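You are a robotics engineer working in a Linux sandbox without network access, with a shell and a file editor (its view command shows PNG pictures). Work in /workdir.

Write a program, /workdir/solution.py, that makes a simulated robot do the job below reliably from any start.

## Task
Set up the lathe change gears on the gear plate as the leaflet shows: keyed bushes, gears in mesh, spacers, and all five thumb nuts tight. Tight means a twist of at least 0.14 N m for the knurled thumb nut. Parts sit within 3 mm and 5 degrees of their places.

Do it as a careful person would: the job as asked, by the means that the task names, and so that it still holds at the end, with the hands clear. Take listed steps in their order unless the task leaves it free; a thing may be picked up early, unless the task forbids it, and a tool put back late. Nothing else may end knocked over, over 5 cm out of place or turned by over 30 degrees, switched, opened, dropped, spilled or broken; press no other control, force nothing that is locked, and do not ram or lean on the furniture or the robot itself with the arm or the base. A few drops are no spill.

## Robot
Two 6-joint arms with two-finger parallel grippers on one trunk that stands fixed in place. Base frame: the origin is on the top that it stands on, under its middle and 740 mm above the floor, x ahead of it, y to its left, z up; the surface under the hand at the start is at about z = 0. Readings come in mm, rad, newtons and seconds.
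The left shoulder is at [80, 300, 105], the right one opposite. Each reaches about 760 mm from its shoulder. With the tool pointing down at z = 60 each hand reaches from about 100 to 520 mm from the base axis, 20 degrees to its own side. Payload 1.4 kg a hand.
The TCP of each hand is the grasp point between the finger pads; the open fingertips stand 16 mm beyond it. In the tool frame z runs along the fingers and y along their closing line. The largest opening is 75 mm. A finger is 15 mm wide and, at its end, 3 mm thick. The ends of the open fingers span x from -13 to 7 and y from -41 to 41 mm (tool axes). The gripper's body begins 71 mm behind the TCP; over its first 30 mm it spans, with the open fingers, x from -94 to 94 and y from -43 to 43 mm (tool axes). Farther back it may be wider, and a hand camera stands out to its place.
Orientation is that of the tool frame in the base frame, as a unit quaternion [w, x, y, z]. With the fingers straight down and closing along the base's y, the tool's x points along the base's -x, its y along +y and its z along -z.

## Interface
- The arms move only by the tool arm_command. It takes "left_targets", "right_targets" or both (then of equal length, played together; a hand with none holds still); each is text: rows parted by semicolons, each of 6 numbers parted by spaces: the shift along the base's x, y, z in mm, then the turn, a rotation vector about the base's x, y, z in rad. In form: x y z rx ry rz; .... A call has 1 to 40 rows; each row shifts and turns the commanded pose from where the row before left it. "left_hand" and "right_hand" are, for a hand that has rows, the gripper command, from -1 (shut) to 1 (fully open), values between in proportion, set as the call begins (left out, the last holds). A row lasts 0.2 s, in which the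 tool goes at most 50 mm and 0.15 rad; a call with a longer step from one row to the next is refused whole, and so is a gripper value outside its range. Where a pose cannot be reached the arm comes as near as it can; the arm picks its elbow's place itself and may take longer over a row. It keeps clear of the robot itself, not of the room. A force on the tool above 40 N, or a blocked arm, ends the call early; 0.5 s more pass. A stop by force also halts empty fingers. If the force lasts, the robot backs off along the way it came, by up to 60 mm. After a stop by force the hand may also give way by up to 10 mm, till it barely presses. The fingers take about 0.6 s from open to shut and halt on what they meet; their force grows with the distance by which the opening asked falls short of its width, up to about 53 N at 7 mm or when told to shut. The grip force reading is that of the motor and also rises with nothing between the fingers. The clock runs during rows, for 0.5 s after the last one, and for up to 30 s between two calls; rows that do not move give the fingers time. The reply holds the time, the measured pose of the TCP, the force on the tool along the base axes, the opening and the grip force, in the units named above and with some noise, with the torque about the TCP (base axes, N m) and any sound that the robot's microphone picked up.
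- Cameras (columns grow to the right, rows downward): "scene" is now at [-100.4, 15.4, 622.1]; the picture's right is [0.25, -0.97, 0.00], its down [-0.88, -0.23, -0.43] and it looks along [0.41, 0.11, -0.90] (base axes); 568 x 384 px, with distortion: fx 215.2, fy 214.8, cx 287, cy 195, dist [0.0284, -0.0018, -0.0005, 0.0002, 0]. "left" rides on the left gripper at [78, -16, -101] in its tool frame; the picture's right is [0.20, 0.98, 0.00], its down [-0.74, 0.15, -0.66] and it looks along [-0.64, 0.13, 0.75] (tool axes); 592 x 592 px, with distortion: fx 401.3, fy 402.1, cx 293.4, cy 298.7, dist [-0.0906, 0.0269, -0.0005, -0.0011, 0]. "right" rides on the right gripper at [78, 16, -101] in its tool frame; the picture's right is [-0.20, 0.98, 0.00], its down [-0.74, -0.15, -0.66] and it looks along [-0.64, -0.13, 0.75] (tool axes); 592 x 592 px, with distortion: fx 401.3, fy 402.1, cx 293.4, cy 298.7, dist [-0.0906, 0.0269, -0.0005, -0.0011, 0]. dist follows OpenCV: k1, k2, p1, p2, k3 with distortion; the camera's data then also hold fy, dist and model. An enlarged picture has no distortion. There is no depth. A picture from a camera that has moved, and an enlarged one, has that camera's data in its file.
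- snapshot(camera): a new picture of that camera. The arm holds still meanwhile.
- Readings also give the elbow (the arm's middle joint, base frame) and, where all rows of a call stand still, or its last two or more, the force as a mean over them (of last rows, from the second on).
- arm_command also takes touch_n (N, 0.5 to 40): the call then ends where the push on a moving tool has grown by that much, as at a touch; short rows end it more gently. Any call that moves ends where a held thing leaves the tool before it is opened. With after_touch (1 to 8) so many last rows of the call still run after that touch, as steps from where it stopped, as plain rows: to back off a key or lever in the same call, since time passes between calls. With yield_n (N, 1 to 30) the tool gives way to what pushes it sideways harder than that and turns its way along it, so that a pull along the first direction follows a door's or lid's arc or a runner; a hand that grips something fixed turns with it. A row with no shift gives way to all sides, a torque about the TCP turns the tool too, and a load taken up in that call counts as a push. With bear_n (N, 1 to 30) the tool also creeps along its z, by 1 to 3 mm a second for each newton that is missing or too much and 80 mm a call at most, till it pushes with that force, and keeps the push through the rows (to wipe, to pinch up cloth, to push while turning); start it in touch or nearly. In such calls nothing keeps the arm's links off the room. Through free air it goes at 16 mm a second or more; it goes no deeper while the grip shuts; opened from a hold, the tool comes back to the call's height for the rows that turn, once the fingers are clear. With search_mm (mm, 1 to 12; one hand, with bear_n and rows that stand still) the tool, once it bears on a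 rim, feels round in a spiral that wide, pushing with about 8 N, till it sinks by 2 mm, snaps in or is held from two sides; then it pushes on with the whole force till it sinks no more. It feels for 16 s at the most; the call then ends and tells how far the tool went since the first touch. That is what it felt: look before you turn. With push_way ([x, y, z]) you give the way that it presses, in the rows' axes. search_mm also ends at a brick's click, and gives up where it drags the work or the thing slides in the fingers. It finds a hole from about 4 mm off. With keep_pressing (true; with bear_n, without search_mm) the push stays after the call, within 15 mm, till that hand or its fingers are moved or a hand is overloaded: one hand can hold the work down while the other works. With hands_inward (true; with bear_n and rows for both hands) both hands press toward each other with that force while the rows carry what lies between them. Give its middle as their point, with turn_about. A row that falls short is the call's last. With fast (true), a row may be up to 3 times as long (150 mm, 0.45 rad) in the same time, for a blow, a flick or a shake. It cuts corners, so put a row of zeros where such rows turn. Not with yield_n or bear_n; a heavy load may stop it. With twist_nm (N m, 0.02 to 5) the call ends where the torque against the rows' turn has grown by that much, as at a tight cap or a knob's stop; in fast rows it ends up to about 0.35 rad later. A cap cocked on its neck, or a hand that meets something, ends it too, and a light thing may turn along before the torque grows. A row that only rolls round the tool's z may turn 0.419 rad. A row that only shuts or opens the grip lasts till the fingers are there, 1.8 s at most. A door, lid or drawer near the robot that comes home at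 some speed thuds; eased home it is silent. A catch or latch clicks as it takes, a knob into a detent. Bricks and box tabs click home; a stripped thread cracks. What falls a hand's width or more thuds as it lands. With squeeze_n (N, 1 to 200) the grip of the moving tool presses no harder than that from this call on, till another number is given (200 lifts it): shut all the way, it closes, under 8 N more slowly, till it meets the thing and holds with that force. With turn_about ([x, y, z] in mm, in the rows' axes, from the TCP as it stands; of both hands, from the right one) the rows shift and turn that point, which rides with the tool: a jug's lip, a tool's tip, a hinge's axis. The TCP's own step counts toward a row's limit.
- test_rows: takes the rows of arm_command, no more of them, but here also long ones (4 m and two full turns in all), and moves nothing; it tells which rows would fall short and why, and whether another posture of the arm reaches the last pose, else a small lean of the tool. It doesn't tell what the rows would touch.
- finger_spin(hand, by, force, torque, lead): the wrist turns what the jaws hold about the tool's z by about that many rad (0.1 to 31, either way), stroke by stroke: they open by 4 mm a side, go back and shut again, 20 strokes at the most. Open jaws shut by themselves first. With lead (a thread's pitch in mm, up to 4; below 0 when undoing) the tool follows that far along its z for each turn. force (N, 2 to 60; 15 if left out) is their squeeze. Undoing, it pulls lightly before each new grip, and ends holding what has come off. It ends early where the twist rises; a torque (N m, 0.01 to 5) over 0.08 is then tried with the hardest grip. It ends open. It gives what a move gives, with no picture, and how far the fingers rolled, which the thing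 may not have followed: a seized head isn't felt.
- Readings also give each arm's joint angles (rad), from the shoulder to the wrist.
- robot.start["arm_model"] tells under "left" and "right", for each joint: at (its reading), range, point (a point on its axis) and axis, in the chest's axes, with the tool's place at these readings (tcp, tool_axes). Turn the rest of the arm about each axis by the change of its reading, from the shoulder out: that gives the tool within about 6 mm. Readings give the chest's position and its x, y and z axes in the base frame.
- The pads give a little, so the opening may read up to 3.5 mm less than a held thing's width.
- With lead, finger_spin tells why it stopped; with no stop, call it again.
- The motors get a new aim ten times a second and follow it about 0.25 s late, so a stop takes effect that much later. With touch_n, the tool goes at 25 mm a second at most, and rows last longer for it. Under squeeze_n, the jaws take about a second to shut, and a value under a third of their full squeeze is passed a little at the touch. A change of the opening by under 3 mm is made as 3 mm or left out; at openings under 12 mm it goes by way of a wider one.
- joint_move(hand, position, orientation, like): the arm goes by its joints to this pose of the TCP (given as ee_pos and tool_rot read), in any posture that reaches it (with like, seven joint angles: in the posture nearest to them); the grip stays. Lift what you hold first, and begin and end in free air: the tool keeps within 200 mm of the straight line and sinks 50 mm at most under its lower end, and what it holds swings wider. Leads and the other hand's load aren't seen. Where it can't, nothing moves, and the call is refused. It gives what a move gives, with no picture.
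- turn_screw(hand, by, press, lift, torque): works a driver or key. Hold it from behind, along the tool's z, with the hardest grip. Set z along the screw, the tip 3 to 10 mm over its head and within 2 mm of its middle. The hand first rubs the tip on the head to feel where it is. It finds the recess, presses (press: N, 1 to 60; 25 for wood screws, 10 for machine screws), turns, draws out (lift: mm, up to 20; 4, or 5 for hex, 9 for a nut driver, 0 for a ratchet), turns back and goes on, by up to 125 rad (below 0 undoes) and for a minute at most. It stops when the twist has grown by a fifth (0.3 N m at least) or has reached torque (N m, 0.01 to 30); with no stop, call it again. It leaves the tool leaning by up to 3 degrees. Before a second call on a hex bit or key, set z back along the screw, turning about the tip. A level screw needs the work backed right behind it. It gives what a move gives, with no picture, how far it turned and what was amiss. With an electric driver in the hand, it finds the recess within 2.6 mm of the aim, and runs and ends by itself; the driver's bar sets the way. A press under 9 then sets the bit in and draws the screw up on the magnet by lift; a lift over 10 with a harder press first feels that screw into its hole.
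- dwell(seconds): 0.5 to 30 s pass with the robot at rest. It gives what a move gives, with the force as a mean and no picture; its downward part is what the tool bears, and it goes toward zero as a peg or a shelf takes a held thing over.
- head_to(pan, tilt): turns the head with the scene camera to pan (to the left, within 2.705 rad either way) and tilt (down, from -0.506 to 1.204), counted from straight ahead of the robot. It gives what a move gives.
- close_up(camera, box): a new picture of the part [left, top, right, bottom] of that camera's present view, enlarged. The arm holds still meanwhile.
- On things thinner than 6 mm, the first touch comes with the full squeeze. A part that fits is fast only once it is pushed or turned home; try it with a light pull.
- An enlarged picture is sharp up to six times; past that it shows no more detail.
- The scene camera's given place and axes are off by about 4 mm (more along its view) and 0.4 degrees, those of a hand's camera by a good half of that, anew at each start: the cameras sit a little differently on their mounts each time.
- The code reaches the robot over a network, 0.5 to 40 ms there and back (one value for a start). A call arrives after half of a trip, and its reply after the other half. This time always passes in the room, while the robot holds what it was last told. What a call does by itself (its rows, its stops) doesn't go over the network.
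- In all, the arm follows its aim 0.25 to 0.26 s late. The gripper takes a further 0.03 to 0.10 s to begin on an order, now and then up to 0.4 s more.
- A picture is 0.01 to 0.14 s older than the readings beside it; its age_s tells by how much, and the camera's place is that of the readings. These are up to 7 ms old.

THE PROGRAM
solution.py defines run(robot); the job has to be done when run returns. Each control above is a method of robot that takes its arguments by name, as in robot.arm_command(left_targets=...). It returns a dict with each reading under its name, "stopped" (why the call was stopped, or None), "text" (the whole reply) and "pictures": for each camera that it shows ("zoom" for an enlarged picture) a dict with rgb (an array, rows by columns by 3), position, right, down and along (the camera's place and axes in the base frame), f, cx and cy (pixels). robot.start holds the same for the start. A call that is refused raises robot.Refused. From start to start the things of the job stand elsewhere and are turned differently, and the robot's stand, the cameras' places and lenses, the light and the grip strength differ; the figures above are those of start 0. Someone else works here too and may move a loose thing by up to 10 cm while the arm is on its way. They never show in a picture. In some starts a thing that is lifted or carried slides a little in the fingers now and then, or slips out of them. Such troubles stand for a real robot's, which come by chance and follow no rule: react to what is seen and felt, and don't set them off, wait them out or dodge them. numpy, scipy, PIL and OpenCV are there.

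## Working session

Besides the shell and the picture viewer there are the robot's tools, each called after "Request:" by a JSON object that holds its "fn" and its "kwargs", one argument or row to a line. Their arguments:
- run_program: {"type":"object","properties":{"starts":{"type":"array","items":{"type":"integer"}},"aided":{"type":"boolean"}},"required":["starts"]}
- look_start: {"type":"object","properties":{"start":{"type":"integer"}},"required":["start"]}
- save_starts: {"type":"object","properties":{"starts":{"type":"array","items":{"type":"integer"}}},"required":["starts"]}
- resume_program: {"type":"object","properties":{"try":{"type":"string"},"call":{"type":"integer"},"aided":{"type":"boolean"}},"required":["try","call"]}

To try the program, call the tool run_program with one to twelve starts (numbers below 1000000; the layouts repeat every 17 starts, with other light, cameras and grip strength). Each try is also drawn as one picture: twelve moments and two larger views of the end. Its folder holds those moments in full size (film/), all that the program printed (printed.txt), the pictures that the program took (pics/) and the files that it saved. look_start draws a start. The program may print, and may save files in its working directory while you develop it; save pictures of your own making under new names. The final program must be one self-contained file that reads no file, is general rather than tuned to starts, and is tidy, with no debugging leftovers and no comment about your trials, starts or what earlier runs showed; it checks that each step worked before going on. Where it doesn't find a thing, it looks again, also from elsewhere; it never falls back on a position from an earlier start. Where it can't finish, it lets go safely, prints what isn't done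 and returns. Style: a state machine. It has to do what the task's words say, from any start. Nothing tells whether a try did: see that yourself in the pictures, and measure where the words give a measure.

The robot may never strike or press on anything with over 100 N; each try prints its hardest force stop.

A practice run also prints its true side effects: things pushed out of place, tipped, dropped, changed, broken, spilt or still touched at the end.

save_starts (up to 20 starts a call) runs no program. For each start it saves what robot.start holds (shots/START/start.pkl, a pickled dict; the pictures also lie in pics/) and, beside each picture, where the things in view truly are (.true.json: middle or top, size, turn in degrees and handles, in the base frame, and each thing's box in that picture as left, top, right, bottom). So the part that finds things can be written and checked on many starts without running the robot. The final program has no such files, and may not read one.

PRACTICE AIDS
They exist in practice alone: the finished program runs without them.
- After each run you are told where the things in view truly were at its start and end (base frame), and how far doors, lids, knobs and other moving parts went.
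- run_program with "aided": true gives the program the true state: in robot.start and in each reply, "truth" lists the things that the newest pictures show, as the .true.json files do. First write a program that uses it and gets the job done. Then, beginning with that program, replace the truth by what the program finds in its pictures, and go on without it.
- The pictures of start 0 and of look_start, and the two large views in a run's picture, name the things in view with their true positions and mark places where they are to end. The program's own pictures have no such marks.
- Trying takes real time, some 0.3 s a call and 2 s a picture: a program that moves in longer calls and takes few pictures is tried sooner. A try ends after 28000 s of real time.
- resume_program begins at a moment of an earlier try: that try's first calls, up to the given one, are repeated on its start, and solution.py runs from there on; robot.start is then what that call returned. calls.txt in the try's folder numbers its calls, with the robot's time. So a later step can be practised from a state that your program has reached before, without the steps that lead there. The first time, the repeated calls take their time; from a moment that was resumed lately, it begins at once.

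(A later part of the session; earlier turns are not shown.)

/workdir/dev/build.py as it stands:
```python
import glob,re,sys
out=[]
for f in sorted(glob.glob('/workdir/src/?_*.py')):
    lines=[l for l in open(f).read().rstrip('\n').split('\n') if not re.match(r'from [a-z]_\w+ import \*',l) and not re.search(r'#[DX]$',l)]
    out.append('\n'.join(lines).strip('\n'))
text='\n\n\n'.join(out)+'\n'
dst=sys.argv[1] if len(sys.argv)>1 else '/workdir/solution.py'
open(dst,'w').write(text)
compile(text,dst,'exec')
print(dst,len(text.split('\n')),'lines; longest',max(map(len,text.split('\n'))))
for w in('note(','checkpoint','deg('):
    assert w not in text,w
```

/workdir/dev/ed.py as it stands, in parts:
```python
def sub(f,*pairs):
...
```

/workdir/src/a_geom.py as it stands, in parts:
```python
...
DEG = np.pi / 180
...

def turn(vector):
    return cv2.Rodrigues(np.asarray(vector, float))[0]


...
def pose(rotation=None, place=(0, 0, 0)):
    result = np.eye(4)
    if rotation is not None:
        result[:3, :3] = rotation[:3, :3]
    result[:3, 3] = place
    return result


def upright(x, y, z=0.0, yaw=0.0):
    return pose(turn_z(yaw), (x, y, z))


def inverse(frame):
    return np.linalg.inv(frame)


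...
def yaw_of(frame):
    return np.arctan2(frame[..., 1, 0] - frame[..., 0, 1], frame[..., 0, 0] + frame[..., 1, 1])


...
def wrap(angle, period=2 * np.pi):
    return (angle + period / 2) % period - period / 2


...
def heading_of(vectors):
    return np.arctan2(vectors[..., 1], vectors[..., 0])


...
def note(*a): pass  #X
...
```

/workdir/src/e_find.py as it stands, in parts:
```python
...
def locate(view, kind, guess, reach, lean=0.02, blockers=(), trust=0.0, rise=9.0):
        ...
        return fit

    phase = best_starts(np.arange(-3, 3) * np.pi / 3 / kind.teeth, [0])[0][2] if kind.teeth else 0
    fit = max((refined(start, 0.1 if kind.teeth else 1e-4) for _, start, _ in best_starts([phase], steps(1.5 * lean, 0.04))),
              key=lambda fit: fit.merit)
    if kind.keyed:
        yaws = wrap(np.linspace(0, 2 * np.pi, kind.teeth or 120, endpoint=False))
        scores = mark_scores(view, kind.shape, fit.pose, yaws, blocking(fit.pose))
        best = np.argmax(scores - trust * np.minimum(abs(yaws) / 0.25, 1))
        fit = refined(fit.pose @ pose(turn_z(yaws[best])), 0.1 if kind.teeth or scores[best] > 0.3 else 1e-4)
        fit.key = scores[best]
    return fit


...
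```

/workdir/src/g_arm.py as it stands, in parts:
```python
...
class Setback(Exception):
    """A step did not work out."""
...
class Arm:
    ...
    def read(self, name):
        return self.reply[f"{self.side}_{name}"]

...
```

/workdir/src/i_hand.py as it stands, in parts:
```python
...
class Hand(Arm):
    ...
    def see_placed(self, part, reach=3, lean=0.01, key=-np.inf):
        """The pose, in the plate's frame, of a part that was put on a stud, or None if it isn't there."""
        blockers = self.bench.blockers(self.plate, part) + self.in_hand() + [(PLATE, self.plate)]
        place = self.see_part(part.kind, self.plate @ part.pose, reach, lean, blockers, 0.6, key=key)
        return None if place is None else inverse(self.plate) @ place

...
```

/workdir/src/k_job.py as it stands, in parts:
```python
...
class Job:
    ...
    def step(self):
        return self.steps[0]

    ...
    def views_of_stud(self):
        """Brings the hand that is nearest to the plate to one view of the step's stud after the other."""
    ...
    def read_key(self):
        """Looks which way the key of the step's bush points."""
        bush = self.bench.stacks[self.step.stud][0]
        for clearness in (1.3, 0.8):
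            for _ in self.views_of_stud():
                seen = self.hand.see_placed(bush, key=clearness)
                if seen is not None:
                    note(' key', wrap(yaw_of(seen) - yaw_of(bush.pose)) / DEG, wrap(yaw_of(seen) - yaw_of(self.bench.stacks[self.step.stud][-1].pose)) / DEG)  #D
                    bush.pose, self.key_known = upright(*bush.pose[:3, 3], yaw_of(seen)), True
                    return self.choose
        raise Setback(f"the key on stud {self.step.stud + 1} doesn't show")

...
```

View /workdir/tmp/m.png

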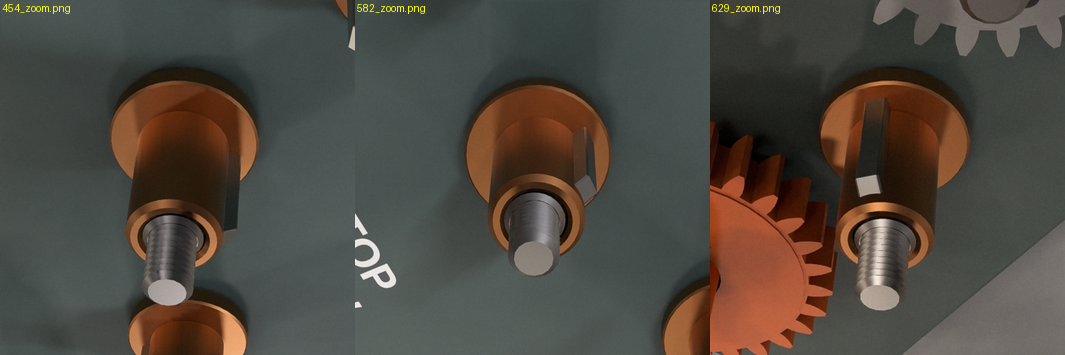

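```bash
cd /workdir/dev; cat > e_.py <<'E'
from ed import sub
sub('e_find.py',"np.argmax(scores - trust *","np.argmax(np.maximum(scores, 0.3) - trust *")
sub('k_job.py',
('        """Looks which way the key of the step\'s bush points."""','        raise Setback(f"the key on stud'),
'''        """Looks which way the key of the step's bush points, if possible from the key's own side."""
        bush = self.bench.stacks[self.step.stud][0]
        for clearness, slant in ((1.3, 1.1), (1.3, 1.5), (0.8, np.pi)):
            seen = first(self.hand.see_placed(bush, key=clearness) for _ in self.views_of_stud())
            if seen is not None:
                note(' key', wrap(yaw_of(seen) - yaw_of(bush.pose)) / DEG, heading_of((inverse(self.hand.plate @ seen) @ self.hand.camera)[:2, 3]) / DEG)  #D
                bush.pose = upright(*bush.pose[:3, 3], yaw_of(seen))
                if abs(heading_of((inverse(self.hand.plate @ seen) @ self.hand.camera)[:2, 3])) < slant:
                    self.key_known = True
                    return self.choose
''')
sub('a_geom.py','''def turn(vector):''','''def first(things):
    """The first of the things that is not None, or else None."""
    return next((thing for thing in things if thing is not None), None)


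def turn(vector):''')
E
python e_.py; grep -n "\bfirst\b" ../src/*.py | grep -v '"""' | cut -c1-140; cat ../src/b_shape.py ../src/c_vision.py
```

```text
../src/a_geom.py:26:def first(things):
../src/a_geom.py:108:def ring(radius, count, first=0.0, last=2 * np.pi):
../src/a_geom.py:109:    angles = np.linspace(first, last, count, endpoint=last - first < 6.28)
../src/b_shape.py:37:    def round(self, profile, count, centre=(0, 0), first=0.0, last=2 * np.pi):
../src/b_shape.py:39:        self.sweep(np.tile(centre, (count, 1)), ring(1.0, count, first, last), profile)
../src/d_parts.py:68:                first=gap + 0.08, last=2 * np.pi - gap - 0.08)
../src/g_arm.py:199:        first, last = self.linkage.angles(ends)
../src/g_arm.py:221:        if passable(first, last):
../src/g_arm.py:222:            return between(first, last)
../src/g_arm.py:223:        swivels = np.linspace(first[0], last[0], int(abs(last[0] - first[0]) / 0.3) + 2)
../src/g_arm.py:229:        nodes = np.vstack([first, last, self.linkage.angles(stops[free(stops)])])
../src/g_arm.py:255:        for first in range(0, len(readings), 40):
../src/g_arm.py:256:            batch = readings[first:first + 40]
../src/j_stud.py:183:        first, last = self.headings[[0, -1]]
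../src/j_stud.py:184:        sweep = np.linspace(first, last, int((first - last) / 0.14) + 2)
../src/j_stud.py:189:            hand.glide(self.upright_tools(hand.plate, first, height - 2))
../src/j_stud.py:199:                self.tight = self.tighten(first - turned, last, height, np.median([0.1, *free_torques]))
../src/j_stud.py:202:            due -= THREAD_PITCH * (first - last) / (2 * np.pi)
../src/j_stud.py:204:                self.twist(sweep[sweep > first - turned][::-1], height)
../src/j_stud.py:232:        first = self.headings[0]
../src/j_stud.py:233:        now = first - (first - hand_heading(hand.tool) + 0.5) % (2 * np.pi) + 0.5
../src/j_stud.py:234:        if stop := self.twist(np.linspace(now, first, int(abs(first - now) / 0.4) + 2)[1:], height + 2, fast=True):
../src/j_stud.py:236:        hand.settle(self.upright_tools(hand.plate, first, height), 0.8)
../src/k_job.py:256:            seen = first(self.hand.see_placed(bush, key=clearness) for _ in self.views_of_stud())
from a_geom import *
# ---------------------------------------------------------------- shapes


class Shape:
    """The edges of a thing, with maps of its upper and lower side that tell what it hides.

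    An edge point has a place, a direction and a vector across each of the two faces that meet there.
    """

    def __init__(self, half_size, cell):
        self.samples, self.marks, self.cones = [], [], []
        self.half_size, self.cell = np.array(half_size, float), cell
        columns, rows = np.ceil(2 * self.half_size / cell).astype(int) + 1
        self.heights = np.full((rows, columns), -1.0, np.float32)
        self.floors = np.zeros_like(self.heights)
        self.top = 0.0

    def add(self, points, ways, one_side, other_side, mark=False):
        """Adds edge points. Marked ones tell which way round the thing is."""
        self.samples.append(np.stack(np.broadcast_arrays(points, ways, one_side, other_side), 1))
        self.marks.append(np.full(len(points), mark))

    def sweep(self, points, normals, profile, mark=False):
        """Adds the inner corners of a profile of (outward, z) that runs along an outline."""
        layers = [at_height(points + out * normals, z) for out, z in profile]
        ways = at_height(normals[:, ::-1] * (-1, 1), 0)
        for before, here, after in zip(layers, layers[1:], layers[2:]):
            self.add(here, ways, before - here, after - here, mark)

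    def straight(self, start, end, profile, count, mark=False):
        """Sweeps a profile along a line whose outward side is its right."""
        way = np.subtract(end, start, dtype=float)
        shares = (np.arange(count)[:, None] + 1.0) / (count + 1)
        self.sweep(start + shares * way, np.tile(unit(way[::-1] * (1, -1)), (count, 1)), profile, mark)

    def round(self, profile, count, centre=(0, 0), first=0.0, last=2 * np.pi):
        """Sweeps a profile of (radius, z) round a centre."""
        self.sweep(np.tile(centre, (count, 1)), ring(1.0, count, first, last), profile)

    def post(self, before, corner, after, low, high, count, mark=False):
        """Adds the upright edge at a corner of an outline."""
        points = np.c_[np.tile(corner, (count, 1)), np.linspace(low, high, count + 2)[1:-1]]
        self.add(points, UP, np.r_[np.subtract(before, corner), 0],
                 np.r_[np.subtract(after, corner), 0], mark)

    def wire(self, corners, spacing):
        """Adds a line through corners that shows from every side."""
        for start, end in zip(corners, corners[1:]):
            points = np.linspace(start, end, int(4 + norm(end - start) / spacing))[1:-1]
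            self.add(points, unit(end - start), UP + 0.3, UP + 0.3)

    def cone(self, low, high, count, centre=(0, 0)):
        """Adds the outline of a round face from (radius, z) low to (radius, z) high."""
        for radius, z in np.linspace(low, high, count + 2)[1:-1]:
            self.cones.append((*centre, z, radius, (high[0] - low[0]) / (high[1] - low[1])))

    def fill(self, outline, z, underside=False):
        cells = np.round((np.asarray(outline) + self.half_size) / self.cell * 16)
        cv2.fillPoly(self.floors if underside else self.heights, [cells.astype(np.int32)], float(z), shift=4)
        self.top = max(self.top, z)

    def finish(self):
        self.heights = cv2.erode(self.heights, np.ones((3, 3)))
        self.floors = cv2.dilate(self.floors, np.ones((3, 3)))
        self.samples = np.concatenate(self.samples)
        self.cones = np.reshape(self.cones, (-1, 5))
        self.marks = np.concatenate(self.marks + [np.zeros(2 * len(self.cones), bool)])
        return self

    def edges(self, eye):
        """All edge points, their directions and how far the next edge seems to be from each."""
        points, ways, one_side, other_side = self.samples.transpose(1, 0, 2)
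        across = unit(np.cross(points - eye, ways))
        one, other = (one_side * across).sum(1), (other_side * across).sum(1)
        found = [(points, ways, np.where(one * other > 0, np.inf, np.minimum(abs(one), abs(other))))]
        centres, radii, slopes = self.cones[:, :3], self.cones[:, 3], self.cones[:, 4]
        away = eye - centres
        spread = (radii + slopes * away[:, 2]) / np.maximum(norm(away[:, :2], axis=1), 1e-6)
        for side in (-1, 1):
            angles = np.arctan2(away[:, 1], away[:, 0]) + side * np.arccos(np.clip(spread, -1, 1))
            rays = np.c_[np.cos(angles), np.sin(angles), 0 * angles]
            found.append((centres + rays * radii[:, None], unit(rays * slopes[:, None] + UP),
                          np.where(abs(spread) < 0.5, np.inf, 0)))
        return [np.concatenate(column) for column in zip(*found)]

    def hides(self, points, eye):
        """Which of the points this thing hides from the eye (all in its own frame)."""
        rays = unit(eye - points)
        rays[abs(rays) < 1e-9] = 1e-9
        low = (np.r_[-self.half_size, 0] - points) / rays
        high = (np.r_[self.half_size, self.top] - points) / rays
        enter = np.maximum(np.minimum(low, high).max(1), 0.3)
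        leave = np.maximum(low, high).min(1)
        hidden = leave > enter
        shares = np.linspace(0, 1, 28) ** 1.6
        along = enter[hidden, None] + shares * (leave - enter)[hidden, None]
        probes = points[hidden, None] + along[..., None] * rays[hidden, None]
        columns, rows = np.round((probes[..., :2] + self.half_size) / self.cell).astype(int).transpose(2, 0, 1)
        z = probes[..., 2]
        hidden[hidden] = ((self.heights[rows, columns] > z + 0.1) & (self.floors[rows, columns] < z)).any(1)
        return hidden
from b_shape import *
# ---------------------------------------------------------------- fitting shapes to pictures


class View:
    """A picture with its lens. `pose` is the camera's pose as the robot reads it."""

    def __init__(self, picture):
        self.rgb = np.ascontiguousarray(picture["rgb"], np.uint8)
        self.size = np.array(self.rgb.shape[1::-1])
        self.focal = np.array([picture["f"], picture.get("fy", picture["f"])])
        self.centre = np.array([picture["cx"], picture["cy"]]) - 0.5
        self.dist = np.array(picture.get("dist", np.zeros(5)), float)
        axes = np.c_[picture["right"], picture["down"], picture["along"]]
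        self.pose = pose(nearest_rotation(axes), picture["position"])
        self.tone = cv2.GaussianBlur(np.log(self.rgb + np.float32(25)) * 100, (0, 0), 0.8)
        self.clear = np.ones(self.rgb.shape[:2], np.uint8)
        self.maps = {}

    def project(self, points):
        """Pixels of points that are given in the camera's frame."""
        flat = np.clip(points[..., :2] / np.maximum(points[..., 2:], 1.0), -3, 3)
        x, y = flat[..., 0], flat[..., 1]
        k1, k2, p1, p2, k3 = self.dist
        r2 = np.minimum(x * x + y * y, 4.0)
        gain = 1 + r2 * (k1 + r2 * (k2 + r2 * k3))
        bent = np.stack([x * gain + 2 * p1 * x * y + p2 * (r2 + 2 * x * x),
                         y * gain + 2 * p2 * x * y + p1 * (r2 + 2 * y * y)], -1)
        return bent * self.focal + self.centre

    def box_round(self, point, radius):
        """The part of the picture that holds a ball round a point (camera frame), for enlarging."""
        half = np.clip(radius * self.focal[0] * norm(point) / point[2] ** 2 / self.size.min(), 1 / 12, 0.5)
        middle = np.clip(self.project(point), half * self.size, (1 - half) * self.size)
        return [int(value) for value in np.r_[middle - half * self.size, middle + half * self.size]]

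    def cover(self, points, margin=1):
        """Marks as hidden what lies behind the body that these points (camera frame) span."""
        if points[:, 2].max() > 1:
            hull = cv2.convexHull(np.round(self.project(points)).astype(np.int32))
            cv2.fillConvexPoly(self.clear, hull, 0)
            cv2.polylines(self.clear, [hull], True, 0, margin)

    def shows(self, pixels, border=4):
        inside = ((pixels >= border) & (pixels < self.size - 1 - border)).all(-1)
        cells = np.clip(np.round(pixels), 0, self.size - 1).astype(int)
        return inside & (self.clear[cells[..., 1], cells[..., 0]] > 0)

    def sample(self, pixels, image=None):
        flat = np.asarray(pixels, np.float32).reshape(-1, 2)
        padded = np.resize(flat, (len(flat) // 1000 + 1, 1000, 2))
        values = cv2.remap(self.tone if image is None else image, padded, None,
                           cv2.INTER_LINEAR, borderMode=cv2.BORDER_REPLICATE)
        values = values.reshape(padded.size // 2, -1)
        return values[:len(flat)].reshape(*np.shape(pixels)[:-1], values.shape[1])

    def trace(self, points, ways):
        """Pixels of edge points (camera frame) and the edges' normals there."""
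        pixels = self.project(points)
        along = unit(self.project(points + 0.05 * ways) - pixels)
        return pixels, along[..., ::-1] * (-1, 1)

    def contrast(self, pixels, normals, width=1.2):
        """How surely, from 0 to 1, an edge with this normal passes through each pixel."""
        along = normals[..., ::-1] * (-1, 1)
        across, beside = (norm(self.sample(pixels + width * way) - self.sample(pixels - width * way),
                               axis=-1) for way in (normals, along))
        return np.maximum(across - beside, 0) / (across + beside + 12)

    def edge_maps(self, shrink):
        """For eight directions of the normal: how well each pixel of a smaller copy suits it."""
        if shrink not in self.maps:
            small = cv2.resize(self.tone, None, fx=1 / shrink, fy=1 / shrink, interpolation=cv2.INTER_AREA)
            slope = (cv2.Sobel(small, -1, 1, 0) + 1j * cv2.Sobel(small, -1, 0, 1)) / 4
            doubled = (slope ** 2).sum(-1)
            doubled /= abs(doubled) + 8.0 ** 2
            doubled *= cv2.resize(self.clear, small.shape[1::-1], interpolation=cv2.INTER_NEAREST)
            self.maps[shrink] = [(doubled * np.exp(-0.25j * np.pi * k)).real.astype(np.float32)
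                                 for k in range(8)]
        return self.maps[shrink]

    def match(self, pixels, normals, shrink, reach, evenly=False):
        """How well the edges suit the picture at each shift of up to `reach` shrunk pixels.

        With `evenly`, only that half of the directions counts which suits it least.
        """
        maps = self.edge_maps(shrink)
        rows, columns = maps[0].shape
        kinds = np.round(np.arctan2(normals[:, 1], normals[:, 0]) * 8 / np.pi).astype(int) % 8
        corners = np.round((pixels + 0.5) / shrink - 0.5).astype(int) - reach
        side = 2 * reach + 1
        sums = np.zeros((8, side, side), np.float32)
        for (x, y), kind in zip(corners.tolist(), kinds.tolist()):
            left, top, right, bottom = max(x, 0), max(y, 0), min(x + side, columns), min(y + side, rows)
            if right > left and bottom > top:
                sums[kind, top - y:bottom - y, left - x:right - x] += maps[kind][top:bottom, left:right]
        halves = np.float32((np.arange(8) + np.arange(8 if evenly else 1)[:, None]) % 8 < (4 if evenly else 8))
        counts = np.maximum(halves @ np.bincount(kinds, minlength=8), 20 if evenly else 1)
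        return np.tensordot(np.float32(halves / counts[:, None]), sums, 1).min(0)

    def steps_near(self, pixels, normals, reach, count=4):
        """The strongest steps in tone along each normal: their distances and their weights."""
        spacing = max(1.0, reach / 14)
        offsets = np.arange(-np.ceil(reach / spacing) - 2, np.ceil(reach / spacing) + 3) * spacing
        lines = pixels[:, None] + offsets[:, None] * normals[:, None]
        along = (normals[:, ::-1] * (-1, 1))[:, None]
        tones = np.mean([self.sample(lines + k * along) for k in (-1.5, 0, 1.5)], 0)
        slopes = norm(tones[:, 2:] - tones[:, :-2], axis=-1)
        before, here, after = slopes[:, :-2], slopes[:, 1:-1], slopes[:, 2:]
        peaks = np.where((here > before) & (here >= after), here, 0)
        fine = 0.5 * (before - after) / np.minimum(before - 2 * here + after, -1e-6)
        best = np.argsort(-peaks, axis=1)[:, :count]
        peaks = np.maximum(np.take_along_axis(peaks, best, 1) - 3, 0)
        places = offsets[2:-2][best] + spacing * np.clip(np.take_along_axis(fine, best, 1), -1, 1)
        return places, peaks / (peaks + 10) * np.sqrt(peaks / (peaks[:, :1] + 1e-6))


@dataclass
class Fit:
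    pose: np.ndarray          # the thing in the camera's frame
    weight: np.ndarray        # what the pictures tell of a small step of it (inverse covariance)
    share: float              # the share of its visible edges that were found
    count: int                # how many edge points were in view
    likeness: float = 0.0     # how well the directions of its edges agree with the picture
    key: float = 0.0          # how clearly its key or keyway shows

    @property
    def merit(self):
        return self.share + self.likeness


def visible_edges(group, frame, blockers=(), room=0.5, marked=False):
    """The edges of a group of (shape, pose) that the camera sees with some room round them."""
    eye = inverse(frame)[:3, 3]
    found = []
    for shape, place in group:
        points, ways, rooms = shape.edges(apply(inverse(place), eye))
        found.append((apply(place, points), ways @ place[:3, :3].T, rooms, shape.marks))
    points, ways, rooms, marks = (np.concatenate(column) for column in zip(*found))
    seen = (rooms > room) & (norm(np.cross(ways, unit(points - eye)), axis=1) > 0.2)
    if marked:
        seen &= marks
    for shape, place in itertools.chain(group, blockers):
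        back = inverse(place)
        seen[seen] = ~shape.hides(apply(back, points[seen]), apply(back, eye))
    return points[seen], ways[seen], marks[seen]


def fit_pose(views, group, start, spread, reaches, blockers=(), prior=None):
    """Moves a group of shapes from `start` (camera frame) until its edges lie on those in the views.

    `spread` says how far it may be from `prior` along and about its own axes; `reaches` are the
    distances within which edges are sought, pass by pass.
    """
    frame, prior = start, start if prior is None else prior
    stiffness = np.diag(np.asarray(spread, float) ** -2.0)
    weight, found, count = np.zeros((6, 6)), 0.0, 0
    for reach in reaches:
        points, ways, _ = visible_edges(group, frame, blockers, 1.2 * reach)
        seen = apply(frame, points)
        sets = []
        for view in views:
            pixels, normals = view.trace(seen, ways @ frame[:3, :3].T)
            ok = view.shows(pixels) & (seen[:, 2] > 20)
            if ok.sum() > 3:
                scale = view.focal[0] / np.median(seen[ok, 2])
                span = max(reach * scale, 2.5)
                steps = view.steps_near(pixels[ok], normals[ok], span)
                sets.append((view, points[ok], pixels[ok], normals[ok], *steps, span, scale))
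        for narrowing in (0.6, 0.45, 0.35, 0.28):
            weight, pull, found, count = np.zeros((6, 6)), np.zeros(6), 0.0, 0
            for view, own, pixels, normals, places, strengths, span, scale in sets:
                seen = apply(frame, own)
                now = view.project(seen)
                misses = places - ((now - pixels) * normals).sum(1)[:, None]
                odds = strengths * np.exp(-0.5 * (misses / (narrowing * span)) ** 2)
                total = odds.sum(1) + 1e-9
                miss = (odds * misses).sum(1) / total
                trust = total / (total + 0.25) / (0.6 ** 2 + (0.08 * scale) ** 2)
                slope = np.stack([((view.project(seen + 0.01 * axis) - now) * normals).sum(1) / 0.01
                                  for axis in frame[:3, :3].T], 1)
                rows = np.c_[slope, np.cross(own, slope)]
                weight += rows.T @ (rows * trust[:, None])
                pull += rows.T @ (trust * miss)
                close = abs(misses) < max(0.9, 0.22 * scale)
                found += (close & (strengths > 0.15)).any(1).sum()
                count += len(own)
            drift = step_of(inverse(prior) @ frame)
            frame = frame @ nudge(np.linalg.solve(weight + stiffness, 1.3 * pull - stiffness @ drift))
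    return Fit(frame, weight, found / max(count, 1), count)


def seek(view, group, frame, reach, grain=0.6, blockers=(), evenly=False):
    """Slides a group's picture by up to `reach` mm to where it suits best: (score, frame)."""
    points, ways, marks = visible_edges(group, frame, blockers, grain)
    seen = apply(frame, points[~marks])
    pixels, normals = view.trace(seen, ways[~marks] @ frame[:3, :3].T)
    near = (abs(pixels - view.size / 2) < view.size).all(1)
    if near.sum() < 10:
        return 0.0, frame
    middle = np.median(seen[near], 0)
    scale = view.focal[0] / middle[2]
    shrink = max(1, round(grain * scale))
    cells = int(np.ceil(reach * scale / shrink))
    scores = cv2.GaussianBlur(view.match(pixels[near], normals[near], shrink, cells, evenly), (0, 0), 0.7)
    shift = (np.array(np.unravel_index(scores.argmax(), scores.shape))[::-1] - cells) * shrink
    swing = np.cross(unit(middle), unit(middle + np.r_[shift / scale, 0]))
    return float(scores.max()), pose(turn(swing)) @ frame


def mark_scores(view, shape, frame, yaws, blockers=()):
    """How well the key or keyway suits the picture with the part turned by each yaw."""
    scores = []
    for yaw in yaws:
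        points, ways, marks = visible_edges([(shape, pose(turn_z(yaw)))], frame, blockers, marked=True)
        pixels, normals = view.trace(apply(frame, points), ways @ frame[:3, :3].T)
        ok = view.shows(pixels)
        width = max(1.2, 0.25 * view.focal[0] / frame[2, 3])
        scores.append((view.contrast(pixels[ok], normals[ok], width) - 0.12).sum() / np.sqrt(ok.sum() + 8))
    return np.array(scores)


def take_in(values, doubt, miss, fit, vague=(0.6,) * 3 + (0.15 * DEG,) * 3):
    """Better values, and their covariance, after a sighting: they should bring the step `miss(values)` to nought."""
    noise = np.linalg.inv(fit.weight + 1e-6 * np.eye(6)) * 9 + np.diag(np.square(vague))
    better = values
    for _ in range(2):
        now = miss(better)
        slope = np.transpose([(miss(better + step) - now) / 1e-4 for step in 1e-4 * np.eye(len(values))])
        gain = doubt @ slope.T @ np.linalg.inv(slope @ doubt @ slope.T + noise)
        better = values - gain @ (now - slope @ (better - values))
    return better, doubt - gain @ slope @ doubt
```

```bash
cd /workdir; sed -i 's/def first(things)/def first_of(things)/' src/a_geom.py; sed -i 's/seen = first(self/seen = first_of(self/' src/k_job.py; python dev/build.py tmp/b.py; awk 'length>118{print FILENAME":"FNR": "$0}' tmp/b.py; cat > dev/lint.py <<'E'
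import ast,sys,re,builtins,collections
s=open(sys.argv[1]).read();t=ast.parse(s)
words=collections.Counter(re.findall(r'[A-Za-z_]\w*',re.sub(r'""".*?"""|#[^\n]*','',s,flags=re.S)))
for n in ast.walk(t):
    if isinstance(n,(ast.FunctionDef,ast.ClassDef)) and words[n.name]<2 and not n.name.startswith('__'): print('unused def',n.name)
    if isinstance(n,ast.Attribute) and isinstance(n.ctx,ast.Store) and not any(isinstance(m,ast.Attribute) and m.attr==n.attr and isinstance(m.ctx,ast.Load) for m in ast.walk(t)): print('unused attr',n.attr)
    if isinstance(n,ast.FunctionDef):
        st={m.id for m in ast.walk(n) if isinstance(m,ast.Name) and isinstance(m.ctx,ast.Store)}|{a.arg for a in n.args.args}
        ld={m.id for m in ast.walk(n) if isinstance(m,ast.Name) and isinstance(m.ctx,ast.Load)}
        for x in st-ld-{'_','self'}: print('unused local',n.name,x)
top={m.id for n in t.body if isinstance(n,ast.Assign) for g in n.targets for m in ast.walk(g) if isinstance(m,ast.Name)}|{(a.asname or a.name) for n in t.body if isinstance(n,(ast.Import,ast.ImportFrom)) for a in n.names}
for x in top:
    if words[x]<2: print('unused global',x)
import symtable
def walk(tb):
    for y in tb.get_symbols():
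        if y.is_global() and y.is_referenced() and y.get_name() not in G and not hasattr(builtins,y.get_name()): print('undefined',tb.get_name(),y.get_name())
    for c in tb.get_children(): walk(c)
T=symtable.symtable(s,'x','exec');G={y.get_name() for y in T.get_symbols() if y.is_assigned() or y.is_imported() or y.is_namespace()};walk(T)
E
python dev/lint.py tmp/b.py
```

```text
tmp/b.py 2432 lines; longest 125
tmp/b.py:795:     fit = max((refined(start, 0.1 if kind.teeth else 1e-4) for _, start, _ in best_starts([phase], steps(1.5 * lean, 0.04))),
tmp/b.py:1491:         fingers = np.vstack([finger_points(FINGER_BALLS[:12], side, span + gap) for side, gap in grid([-1, 1], [2, play])])
tmp/b.py:1523:     With a mark under 1 the part comes to stand, about 2 it lies on its side, about 4 on its head, and above that anyhow.
tmp/b.py:1574:             tools = hand_poses(point, *grid(ALL_ROUND, tilts).T, (15, 0, 0) + share * distance * np.array([-0.5, 0, 1]))
tmp/b.py:1670:         """Looks closely for a fallen part at those spots that are in view. Gives the others, or none if it is found."""
tmp/b.py:2140:             hands = sorted(self.hands, key=lambda hand: norm(hand.linkage.base - spots[0, :2]) - 150 * (hand is self.hand))
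tmp/b.py:2178:             yield Plan(efforts.min(), hand, part, grasps[efforts.argmin()], span, span + PINCH_PLAY, 3, room=PINCH_ROOM)
tmp/b.py:2323:         if np.isinf(hand.effort(plan.tool[None], plan.opening, part, plan.room - 2)[0]) or not hand.admits([plan.tool]):
tmp/b.py:2377:         seen = next((sight for sight in sights if sight is not None and norm(sight[:2, 3] - STUDS[step.stud]) < 2.5), None)
unused local mark_scores marks
unused global FINGERS_DOWN
```

```bash
cd /workdir; ls; wc -l src/*; cat solution.py; cat dev/stub.py; python dev/build.py tmp/b.py; awk 'length>118' tmp/b.py; python dev/lint.py tmp/b.py
```

```text
dev
lf
lg
lq
lw
mont.py
pics
runs
shots
solution.py
src
start0
tmp
      0 src/__pycache__
    157 src/a_geom.py
    102 src/b_shape.py
    232 src/c_vision.py
    180 src/d_parts.py
    175 src/e_find.py
    135 src/f_bench.py
    371 src/g_arm.py
     97 src/h_head.py
    343 src/i_hand.py
    243 src/j_stud.py
    418 src/k_job.py
   2453 total
import sys; sys.path[:0]=['/workdir/dev']
import runner, drop
from k_job import *
def run(robot):
    rng=np.random.default_rng(int(abs(robot.start['left_ee_pos'][0])*10+abs(robot.start['left_ee_pos'][2])*1000))
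    runner.go(robot,stop=lambda j:j.setbacks>=6,prep=lambda j:drop.install(j,rng,None,.3,lambda s:(1 if s.stud==4 else .25) if s.kind is NUT else 0,again=3))
import sys; sys.path[:0]=['/workdir/dev']
import runner
def run(robot):
    runner.go(robot,stop=lambda j:j.setbacks>=4)
tmp/b.py 2432 lines; longest 125
    fit = max((refined(start, 0.1 if kind.teeth else 1e-4) for _, start, _ in best_starts([phase], steps(1.5 * lean, 0.04))),
        fingers = np.vstack([finger_points(FINGER_BALLS[:12], side, span + gap) for side, gap in grid([-1, 1], [2, play])])
    With a mark under 1 the part comes to stand, about 2 it lies on its side, about 4 on its head, and above that anyhow.
            tools = hand_poses(point, *grid(ALL_ROUND, tilts).T, (15, 0, 0) + share * distance * np.array([-0.5, 0, 1]))
        """Looks closely for a fallen part at those spots that are in view. Gives the others, or none if it is found."""
            hands = sorted(self.hands, key=lambda hand: norm(hand.linkage.base - spots[0, :2]) - 150 * (hand is self.hand))
            yield Plan(efforts.min(), hand, part, grasps[efforts.argmin()], span, span + PINCH_PLAY, 3, room=PINCH_ROOM)
        if np.isinf(hand.effort(plan.tool[None], plan.opening, part, plan.room - 2)[0]) or not hand.admits([plan.tool]):
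        seen = next((sight for sight in sights if sight is not None and norm(sight[:2, 3] - STUDS[step.stud]) < 2.5), None)
unused local mark_scores marks
unused global FINGERS_DOWNwc: src/__pycache__: Is a directory
```

```bash
cd /workdir; cat src/k_job.py
```

```text
from j_stud import *
# ---------------------------------------------------------------- the job

DETOUR = 2.5              # the effort of setting a part down and taking it again
NO_GAIN = 100.0           # the effort of setting it down so that it is no easier to take
TIGHT_PLAY = 6.0          # by how much the fingers open wider than a part where there is little room
PINCH_PLAY, PINCH_ROOM = 4.0, -1.5
PATIENCE = 8              # setbacks that one step may have


@dataclass
class Plan:
    """A way to get hold of a loose part."""
    effort: float
    hand: Hand
    part: Part
    grasp: np.ndarray         # the tool's pose in the part's frame
    span: float               # its width between the fingers
    opening: float
    stages: int = 1           # how often it has to be set down before it can go on its stud
    way: np.ndarray = None    # how far the part is slid over the table, instead of being lifted
    room: float = 1.0         # the least room round the hand; below nought it may brush what stands by

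    @property
    def tool(self):
        return self.part.pose @ self.grasp


def best_of(plans):
    return min((plan for plan in plans if np.isfinite(plan.effort)), key=lambda plan: plan.effort, default=None)


class Job:
    """A state machine: each state is a method that gives the next state, or None at the end."""

    def __init__(self, robot):
        self.robot, self.bench = robot, Bench()
        self.head = Head(robot, self.bench)
        self.hands = self.bench.arms = [Hand(robot, side, self.bench) for side in ("left", "right")]
        self.steps = list(STEPS)
        self.hand = self.plan = self.lost_at = None
        self.fittings = {}
        self.setbacks = self.looks = self.takes = 0
        self.key_known = False
        self.state = self.find_fixtures

    def run(self):
        while self.state:
            checkpoint(self)  #D
            try:
                self.state = self.state()
            except Exception as setback:
                if not isinstance(setback, Setback): import traceback; note(traceback.format_exc())  #D
                print(f"Setback: {setback}")
                note('SETBACK', setback)  #D
                self.setbacks += 1
                self.state = self.recover if self.setbacks < PATIENCE else self.give_up
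        print("Not done: " + ", ".join(map(str, self.steps)) if self.steps else "The gear train is set up.")

    # ---- helpers

    @property
    def step(self):
        return self.steps[0]

    @property
    def wanted(self):
        return Counter(step.kind for step in self.steps)

    @property
    def missing(self):
        return self.wanted - Counter(part.kind for part in self.bench.loose)

    def use(self, hand):
        """Makes this the working hand; the other one gets out of its way."""
        for other in self.hands:
            if other is not hand:
                other.park()
        self.hand = hand
        if not hand.calibrated:
            hand.calibrate()

    def lose(self, part):
        """Strikes a part from the loose ones. It will be sought round its place, unless that was a mere surmise."""
        self.bench.loose.remove(part)
        if not part.surmised:
            self.lost_at = part.middle

    def views_of_stud(self):
        """Brings the hand that is nearest to the plate to one view of the step's stud after the other."""
        stack = self.bench.stacks[self.step.stud]
        place = self.bench.plate @ (stack[0].pose if stack else self.step.place(0))
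        self.use(min(self.hands, key=lambda hand: norm(hand.linkage.base - self.bench.plate[:2, 3])))
        tools = self.hand.viewpoints(raised(place, 20)[:3, 3], 52, 10)
        drawbacks = np.cos(hand_heading(tools) - yaw_of(place)) + 0.2 / self.hand.leeway(tools)
        drawbacks += 4 * abs(tools[:, 2, 2] + np.cos(0.25))
        for tool in tools[np.argsort(drawbacks)][::12]:
            self.hand.travel(raised(tool, 15 * bool(self.takes)))
            self.hand.grip(FULL_OPENING)
            self.hand.see_plate()
            yield

    def look_behind(self):
        """Looks with the hands where the arms and the mast hide the table from the head."""
        for hand in sorted(self.hands, key=lambda hand: norm(hand.linkage.base - self.bench.plate[:2, 3])):
            base = np.r_[hand.linkage.base, 0]
            away = unit(base - MAST[-1, :3] * (0.7, 1, 0))
            for spot in (base + 150 * away, base + 330 * away, base * (0, 0.2, 0) - (100, 0, 0)):
                if self.missing:
                    self.use(hand)
                    if hand.hover_over(spot):
                        gather_parts(self.bench, hand.look(spot, 160), hand.camera, spot, self.wanted)

    def comb(self, near):
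        """Looks closely with the hands, from a point outward, for the step's part that has fallen."""
        kind, heights = self.step.kind, np.arange(10, 75, 5)
        spots = grid(*[np.arange(-400, 401, 40)] * 2) @ turn_z(self.setbacks)[:2, :2]
        spots = spots[np.argsort(norm(spots, axis=1))[:100 + 50 * min(self.setbacks, 4)]] + near[:2]
        free = np.array([self.bench.room(at_height(at_height(spots, z), 6)[:, None]) > 0 for z in heights])
        spots = np.c_[spots, heights[free.argmax(0)]][free.any(0)]
        while len(spots):
            hands = sorted(self.hands, key=lambda hand: norm(hand.linkage.base - spots[0, :2]) - 150 * (hand is self.hand))
            hand = next((hand for hand in hands if len(hand.viewpoints(spots[0], 170, 25))), None)
            if hand:
                self.use(hand)
            spots = hand.comb(kind, spots) if hand and hand.hover_over(spots[0]) else spots[1:]

    def takings(self, part, skip=None, play=FINGER_PLAY):
        """Each hand's best plan to grip a part."""
        if not part.stands:
            yield from self.liftings(part, play)
            return
        grasps, span = grasps_of(part.kind), part.kind.width
        if self.bench.over_stud(part):
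            grasps = grasps[tilt_of(grasps) < 0.1]
        onward = {hand: self.fittings[hand].effort(grasps) for hand in self.hands}
        detour = min(efforts.min() for efforts in onward.values()) + DETOUR
        for hand in self.hands:
            efforts = hand.effort(part.pose @ grasps, span + play, skip or part) + hand.misgivings(part.pose @ grasps)
            efforts += np.minimum(onward[hand], detour) + 0.2 * (hand is not self.hand)
            if part.kind is BUSH:
                efforts += 0.4 * np.cos(hand_heading(grasps)) + 3 * (abs(np.sin(hand_heading(grasps))) > 0.55)
            best = efforts.argmin()
            yield Plan(efforts[best], hand, part, grasps[best], span, span + play, int(onward[hand][best] >= detour))

    def liftings(self, part, play):
        """Plans to grip a fallen part so that it can be set down as nearly upright as may be."""
        for (grasps, span), hand in itertools.product(fallen_grasps(part, play), self.hands):
            tools, marks = part.pose @ grasps, landings(grasps)[1]
            efforts = self.lifting_effort(hand, part, tools, span + play) + 6 * marks + 5 * abs(tools[:, 2, 1])
            best = efforts.argmin()
            yield Plan(efforts[best], hand, part, grasps[best], span, span + play, 1 + int(marks[best] / 2))

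    def pinchings(self, part):
        """Plans to get a part out of a tight spot."""
        for (grasps, span), hand in itertools.product(pinches_of(part), self.hands):
            efforts = self.lifting_effort(hand, part, part.pose @ grasps, span + PINCH_PLAY, PINCH_ROOM)
            efforts += 3 * abs(np.sin(2 * np.arccos(np.clip(grasps[:, 2, 1], -1, 1))))
            efforts += 0.15 * norm(grasps[:, :3] @ np.r_[PAD, 1] - part.kind.middle, axis=1)
            yield Plan(efforts.min(), hand, part, grasps[efforts.argmin()], span, span + PINCH_PLAY, 3, room=PINCH_ROOM)

    def lifting_effort(self, hand, part, tools, opening, room=1.0):
        efforts = hand.effort(tools, opening, part, room) + hand.misgivings(tools)
        efforts += 4 * self.bench.hidden(part, (tools @ hand.mount)[:, :3, 3])
        return efforts + 30 * tilt_of(tools) * (part.stands or self.bench.over_stud(part))

    def drags(self, part):
        """Plans to slide a part to where it can be gripped. The steeper the finger, the better it hooks."""
        kind, presses = part.kind, presses_of(part.kind)
        rim = at_height(at_height(ring(kind.radius - 2, 12), 3), 2)
        for way in at_height(np.vstack([ring(length, 12) for length in (40, 100)]), 0):
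            places = np.array([shifted(part.pose, share * way) for share in np.linspace(0, 1, 7)])
            rooms = self.bench.room(carried(places, rim), part)
            clear = rooms.min() >= min(rooms[0] - 1, 4) and self.bench.on_table(places[-1:, :3, 3], 0)[0]
            if clear and (taking := best_of(self.takings(Part(kind, places[-1]), part))):
                for hand in self.hands:
                    efforts = np.max([hand.effort(place @ presses, PRESS_OPENING, part) for place in places[::2]], 0)
                    efforts += taking.effort + hand.misgivings(part.pose @ presses) + 25 * (1 + presses[:, 2, 2])
                    yield Plan(efforts.min(), hand, part, presses[efforts.argmin()], 0, PRESS_OPENING, way=way)

    def shiftings(self, part):
        """Plans to get a standing part away from where it can't be gripped well."""
        yield from self.pinchings(part)
        yield from self.drags(part)

    def free_place(self):
        """A pose on the table for the held part, from which it can be taken in a better way."""
        hand, kind, grasp = self.hand, self.hand.held.kind, inverse(self.hand.hold)
        (tilt,), (mark,) = landings(grasp[None])
        attitude = pose(hand_poses(0 * UP, 0, tilt) @ hand.hold)
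        lowest = np.vstack([kind.outline(attitude), apply(attitude @ grasp, FINGER_BACK[:3])])[:, 2].min()
        spots = at_height(grid(np.arange(0, 520, 20), np.arange(-520, 520, 20)), 0)
        room = self.bench.room(at_height(spots + 5 * UP, kind.radius)[:, None])
        reaches = {other: abs(norm(spots[:, :2] - other.linkage.base, axis=1) - 300) / 100 for other in self.hands}
        builder = min(self.hands, key=lambda other: self.fittings[other].effort(grasps_of(kind)).min())
        drawbacks = reaches[hand] ** 2 + reaches[builder] ** 2 + 60 / np.clip(room, 1, 60)
        drawbacks[(room < 14) | ~self.bench.on_table(spots, kind.radius)] = np.inf
        best, least = None, np.inf
        for spot in spots[np.argsort(drawbacks)][:min(np.isfinite(drawbacks).sum(), 120):3]:
            places = np.array([upright(*spot[:2], -lowest, yaw) @ attitude for yaw in ALL_ROUND[::2]])
            for place, effort in zip(places, hand.effort(places @ grasp, hand.span + FINGER_PLAY)):
                if effort < least:
                    plan = best_of(self.takings(Part(kind, kind.resting(place))))
                    effort += plan.effort if plan and plan.stages <= mark / 2 else NO_GAIN
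                    best, least = (place, effort) if effort < least else (best, least)
            if least < NO_GAIN:
                break
        if best is None:
            raise Setback(f"there is no free place for the {kind.name}")
        return best

    # ---- states

    def find_fixtures(self):
        for pan in (0.0, 0.6, -0.6, 1.2, -1.2):
            if self.head.find_fixtures():
                return self.clear_view
            self.head.turn(pan, 1.0)
        print("The gear plate or the leaflet is not to be seen.")
        return None

    def clear_view(self):
        for hand in self.hands:
            hand.park()
        self.head.calibrate()
        return self.survey

    def survey(self):
        """Seeks the parts that are still needed and whose places aren't known."""
        near, known = self.bench.plate[:3, 3] if self.lost_at is None else self.lost_at, list(self.bench.loose)
        for aside in (None, 1.7, -1.7, 0.0):
            if self.missing:
                for hand in self.hands:
                    hand.park(ahead=aside is not None)
                self.head.search(self.wanted, near, aside)
            if aside is None:
                if self.missing[self.step.kind] and self.lost_at is not None:
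                    self.comb(near)
                self.look_behind()
        if self.lost_at is not None:
            for part in set(self.bench.loose) - set(known):
                part.upset = part.surmised = True
        if self.missing[self.step.kind] == self.wanted[self.step.kind]:
            raise Setback(f"no {self.step.kind.name} is to be seen")
        return self.begin_step

    def begin_step(self):
        self.fittings = {hand: Fitting(hand, self.step) for hand in self.hands}
        self.looks, self.key_known = 0, self.step.kind in (BUSH, NUT)
        return self.choose

    def read_key(self):
        """Looks which way the key of the step's bush points, if possible from the key's own side."""
        bush = self.bench.stacks[self.step.stud][0]
        for clearness, slant in ((1.3, 1.1), (1.3, 1.5), (0.8, np.pi)):
            seen = first_of(self.hand.see_placed(bush, key=clearness) for _ in self.views_of_stud())
            if seen is not None:
                note(' key', wrap(yaw_of(seen) - yaw_of(bush.pose)) / DEG, heading_of((inverse(self.hand.plate @ seen) @ self.hand.camera)[:2, 3]) / DEG)  #D
                bush.pose = upright(*bush.pose[:3, 3], yaw_of(seen))
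                if abs(heading_of((inverse(self.hand.plate @ seen) @ self.hand.camera)[:2, 3])) < slant:
                    self.key_known = True
                    return self.choose
        raise Setback(f"the key on stud {self.step.stud + 1} doesn't show")

    def choose(self):
        """Picks the part, the hand and the grasp."""
        parts = [part for part in self.bench.loose if part.kind is self.step.kind]
        if not parts:
            return self.survey
        astray = [part for part in parts if not part.stands or part.pose[2, 3] > 4]
        gripping = [self.takings, partial(self.takings, play=TIGHT_PLAY)]
        options = [plans(part) for part in astray for plans in (*gripping, self.pinchings)]
        options += [itertools.chain(*(plans(part) for part in parts if part not in astray))
                    for plans in (*gripping, self.shiftings)]
        self.plan = next(filter(None, map(best_of, options)), None)
        if not self.plan:
            for part in sorted(parts, key=astray.count):
                self.lose(part)
            raise Setback(f"no {self.step.kind.name} is within reach")
        if not self.key_known and self.plan.part not in astray:
            return self.read_key
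        p = self.plan; note(' choice', p.hand.side, '%.1f' % p.effort, p.stages, p.way, p.part.middle, p.hand.linkage.angles(p.tool), 'tilt %.2f lean %d' % (tilt_of(p.tool), lean_of(p.part.pose) / DEG), p.span, p.opening)  #D
        self.use(self.plan.hand)
        return self.approach

    def approach(self):
        """Goes above the part and looks how it really lies."""
        hand, plan, part = self.hand, self.plan, self.plan.part
        self.looks += 1
        if self.looks > 20:
            raise Setback(f"there is no good way to take the {part.kind.name}")
        hand.tried.append(plan.tool)
        hand.grip(min(plan.opening, hand.opening))
        if not hand.try_travel(drawn_back(plan.tool, HOVER), plan.tool):
            note(' refused')  #D
            hand.tried.append(plan.tool)
            return self.choose
        hand.grip(plan.opening)
        place = hand.see_loose(part)
        if place is None:
            return self.forget
        before = part.pose
        self.bench.lay(part, place)
        change = offset(part.pose, before)
        if norm(change[:2]) > 6 or norm(change[3:]) > 6 * DEG:
            hand.tried.pop()
            return self.choose
        if np.isinf(hand.effort(plan.tool[None], plan.opening, part, plan.room - 2)[0]) or not hand.admits([plan.tool]):
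            return self.choose
        return self.take if plan.way is None else self.drag

    def drag(self):
        self.hand.drag(self.plan.part, self.plan.grasp, self.plan.way)
        return self.choose

    def forget(self):
        self.lose(self.plan.part)
        raise Setback(f"the {self.step.kind.name} is not where it was")

    def take(self):
        self.takes += 1
        if self.takes > 2 * PATIENCE:
            return self.give_up
        if not self.hand.take(self.plan.part, self.plan.grasp, self.plan.span, pinch=self.plan.room < 0):
            return self.forget
        self.hand.tried.pop()
        if self.plan.stages or not self.key_known:
            return self.set_aside
        self.hand.see_held()
        fits = np.isfinite(self.fittings[self.hand].effort(inverse(self.hand.hold)[None])[0])
        return self.put_on if fits else self.set_aside

    def set_aside(self):
        place = self.free_place()
        note(' aside', place[:3, 3], round(lean_of(place) / DEG), tilt_of(place @ inverse(self.hand.hold)))  #D
        self.hand.put_down(place)
        return self.choose

    def put_on(self):
        fitting = self.fittings[self.hand]
        fitting.put_on()
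        if self.step.kind is NUT:
            return self.screw_down
        if self.step.seat == UPPER and self.steps[1].mate == self.step.stud:
            fitting.turn_for(self.steps[1])
        return self.release

    def screw_down(self):
        self.fittings[self.hand].screw_down()
        return self.release

    def release(self):
        self.hand.let_go()
        self.hand.grip(FULL_OPENING)
        self.hand.see_plate()
        return self.check

    def check(self):
        """Looks whether the step's part is on its stud, and whether it is home."""
        hand, step, fitting = self.hand, self.step, self.fittings[self.hand]
        sights = (hand.see_placed(Part(step.kind, step.place(fitting.yaw, height)), 6, lean)
                  for lean in (0.01, 0.15) for height in np.arange(step.seat, STUD_TOP, 8))
        seen = next((sight for sight in sights if sight is not None and norm(sight[:2, 3] - STUDS[step.stud]) < 2.5), None)
        if seen is None:
            return self.survey
        note('PLACED', step, deg(offset(seen, step.place(fitting.yaw))))  #D
        above = seen[2, 3] - step.seat
        if step.kind is NUT and lean_of(seen) < 5 * DEG and (above > 2.5 or not fitting.tight):
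            fitting.take_up_again(seen[2, 3])
            return self.screw_down
        if abs(above) > 2.5:
            self.bench.lay(Part(step.kind, hand.plate @ seen), hand.plate @ seen)
            raise Setback(f"the {step} is not home")
        stack = self.bench.stacks[step.stud]
        stack.append(Part(step.kind, step.place(yaw_of(seen))))
        if step.kind.keyed:
            stack[0].pose = step.place(yaw_of(seen), PLATE_TOP)
        self.steps.pop(0)
        self.setbacks = self.takes = 0
        return self.begin_step if self.steps else self.retire

    def recover(self):
        """Frees the working hand, and finds out what has become of the step's part."""
        if self.hand is None:
            return self.clear_view
        if self.hand.held:
            self.lost_at, self.hand.held.upset = self.hand.tool[:3, 3], True
        self.hand.back_off()
        if self.hand.held:
            self.hand.put_down(self.free_place())
        if self.missing[self.step.kind] and self.takes:
            next(self.views_of_stud())
            return self.check
        return self.survey

    def give_up(self):
        """Lets go of what is held as gently as can still be done."""
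        hand = self.hand or self.hands[0]
        with suppress(Exception):
            hand.back_off()
        with suppress(Exception):
            if hand.held:
                hand.put_down(self.free_place())
        with suppress(Exception):
            if hand.held:
                hand.play(hand.line(raised(hand.tool, -hand.tool[2, 3]), 4), touch_n=10)
                hand.let_go()
        return self.retire

    def retire(self):
        for hand in self.hands:
            with suppress(Exception):
                hand.park()
        return None


def run(robot):
    Job(robot).run()
```

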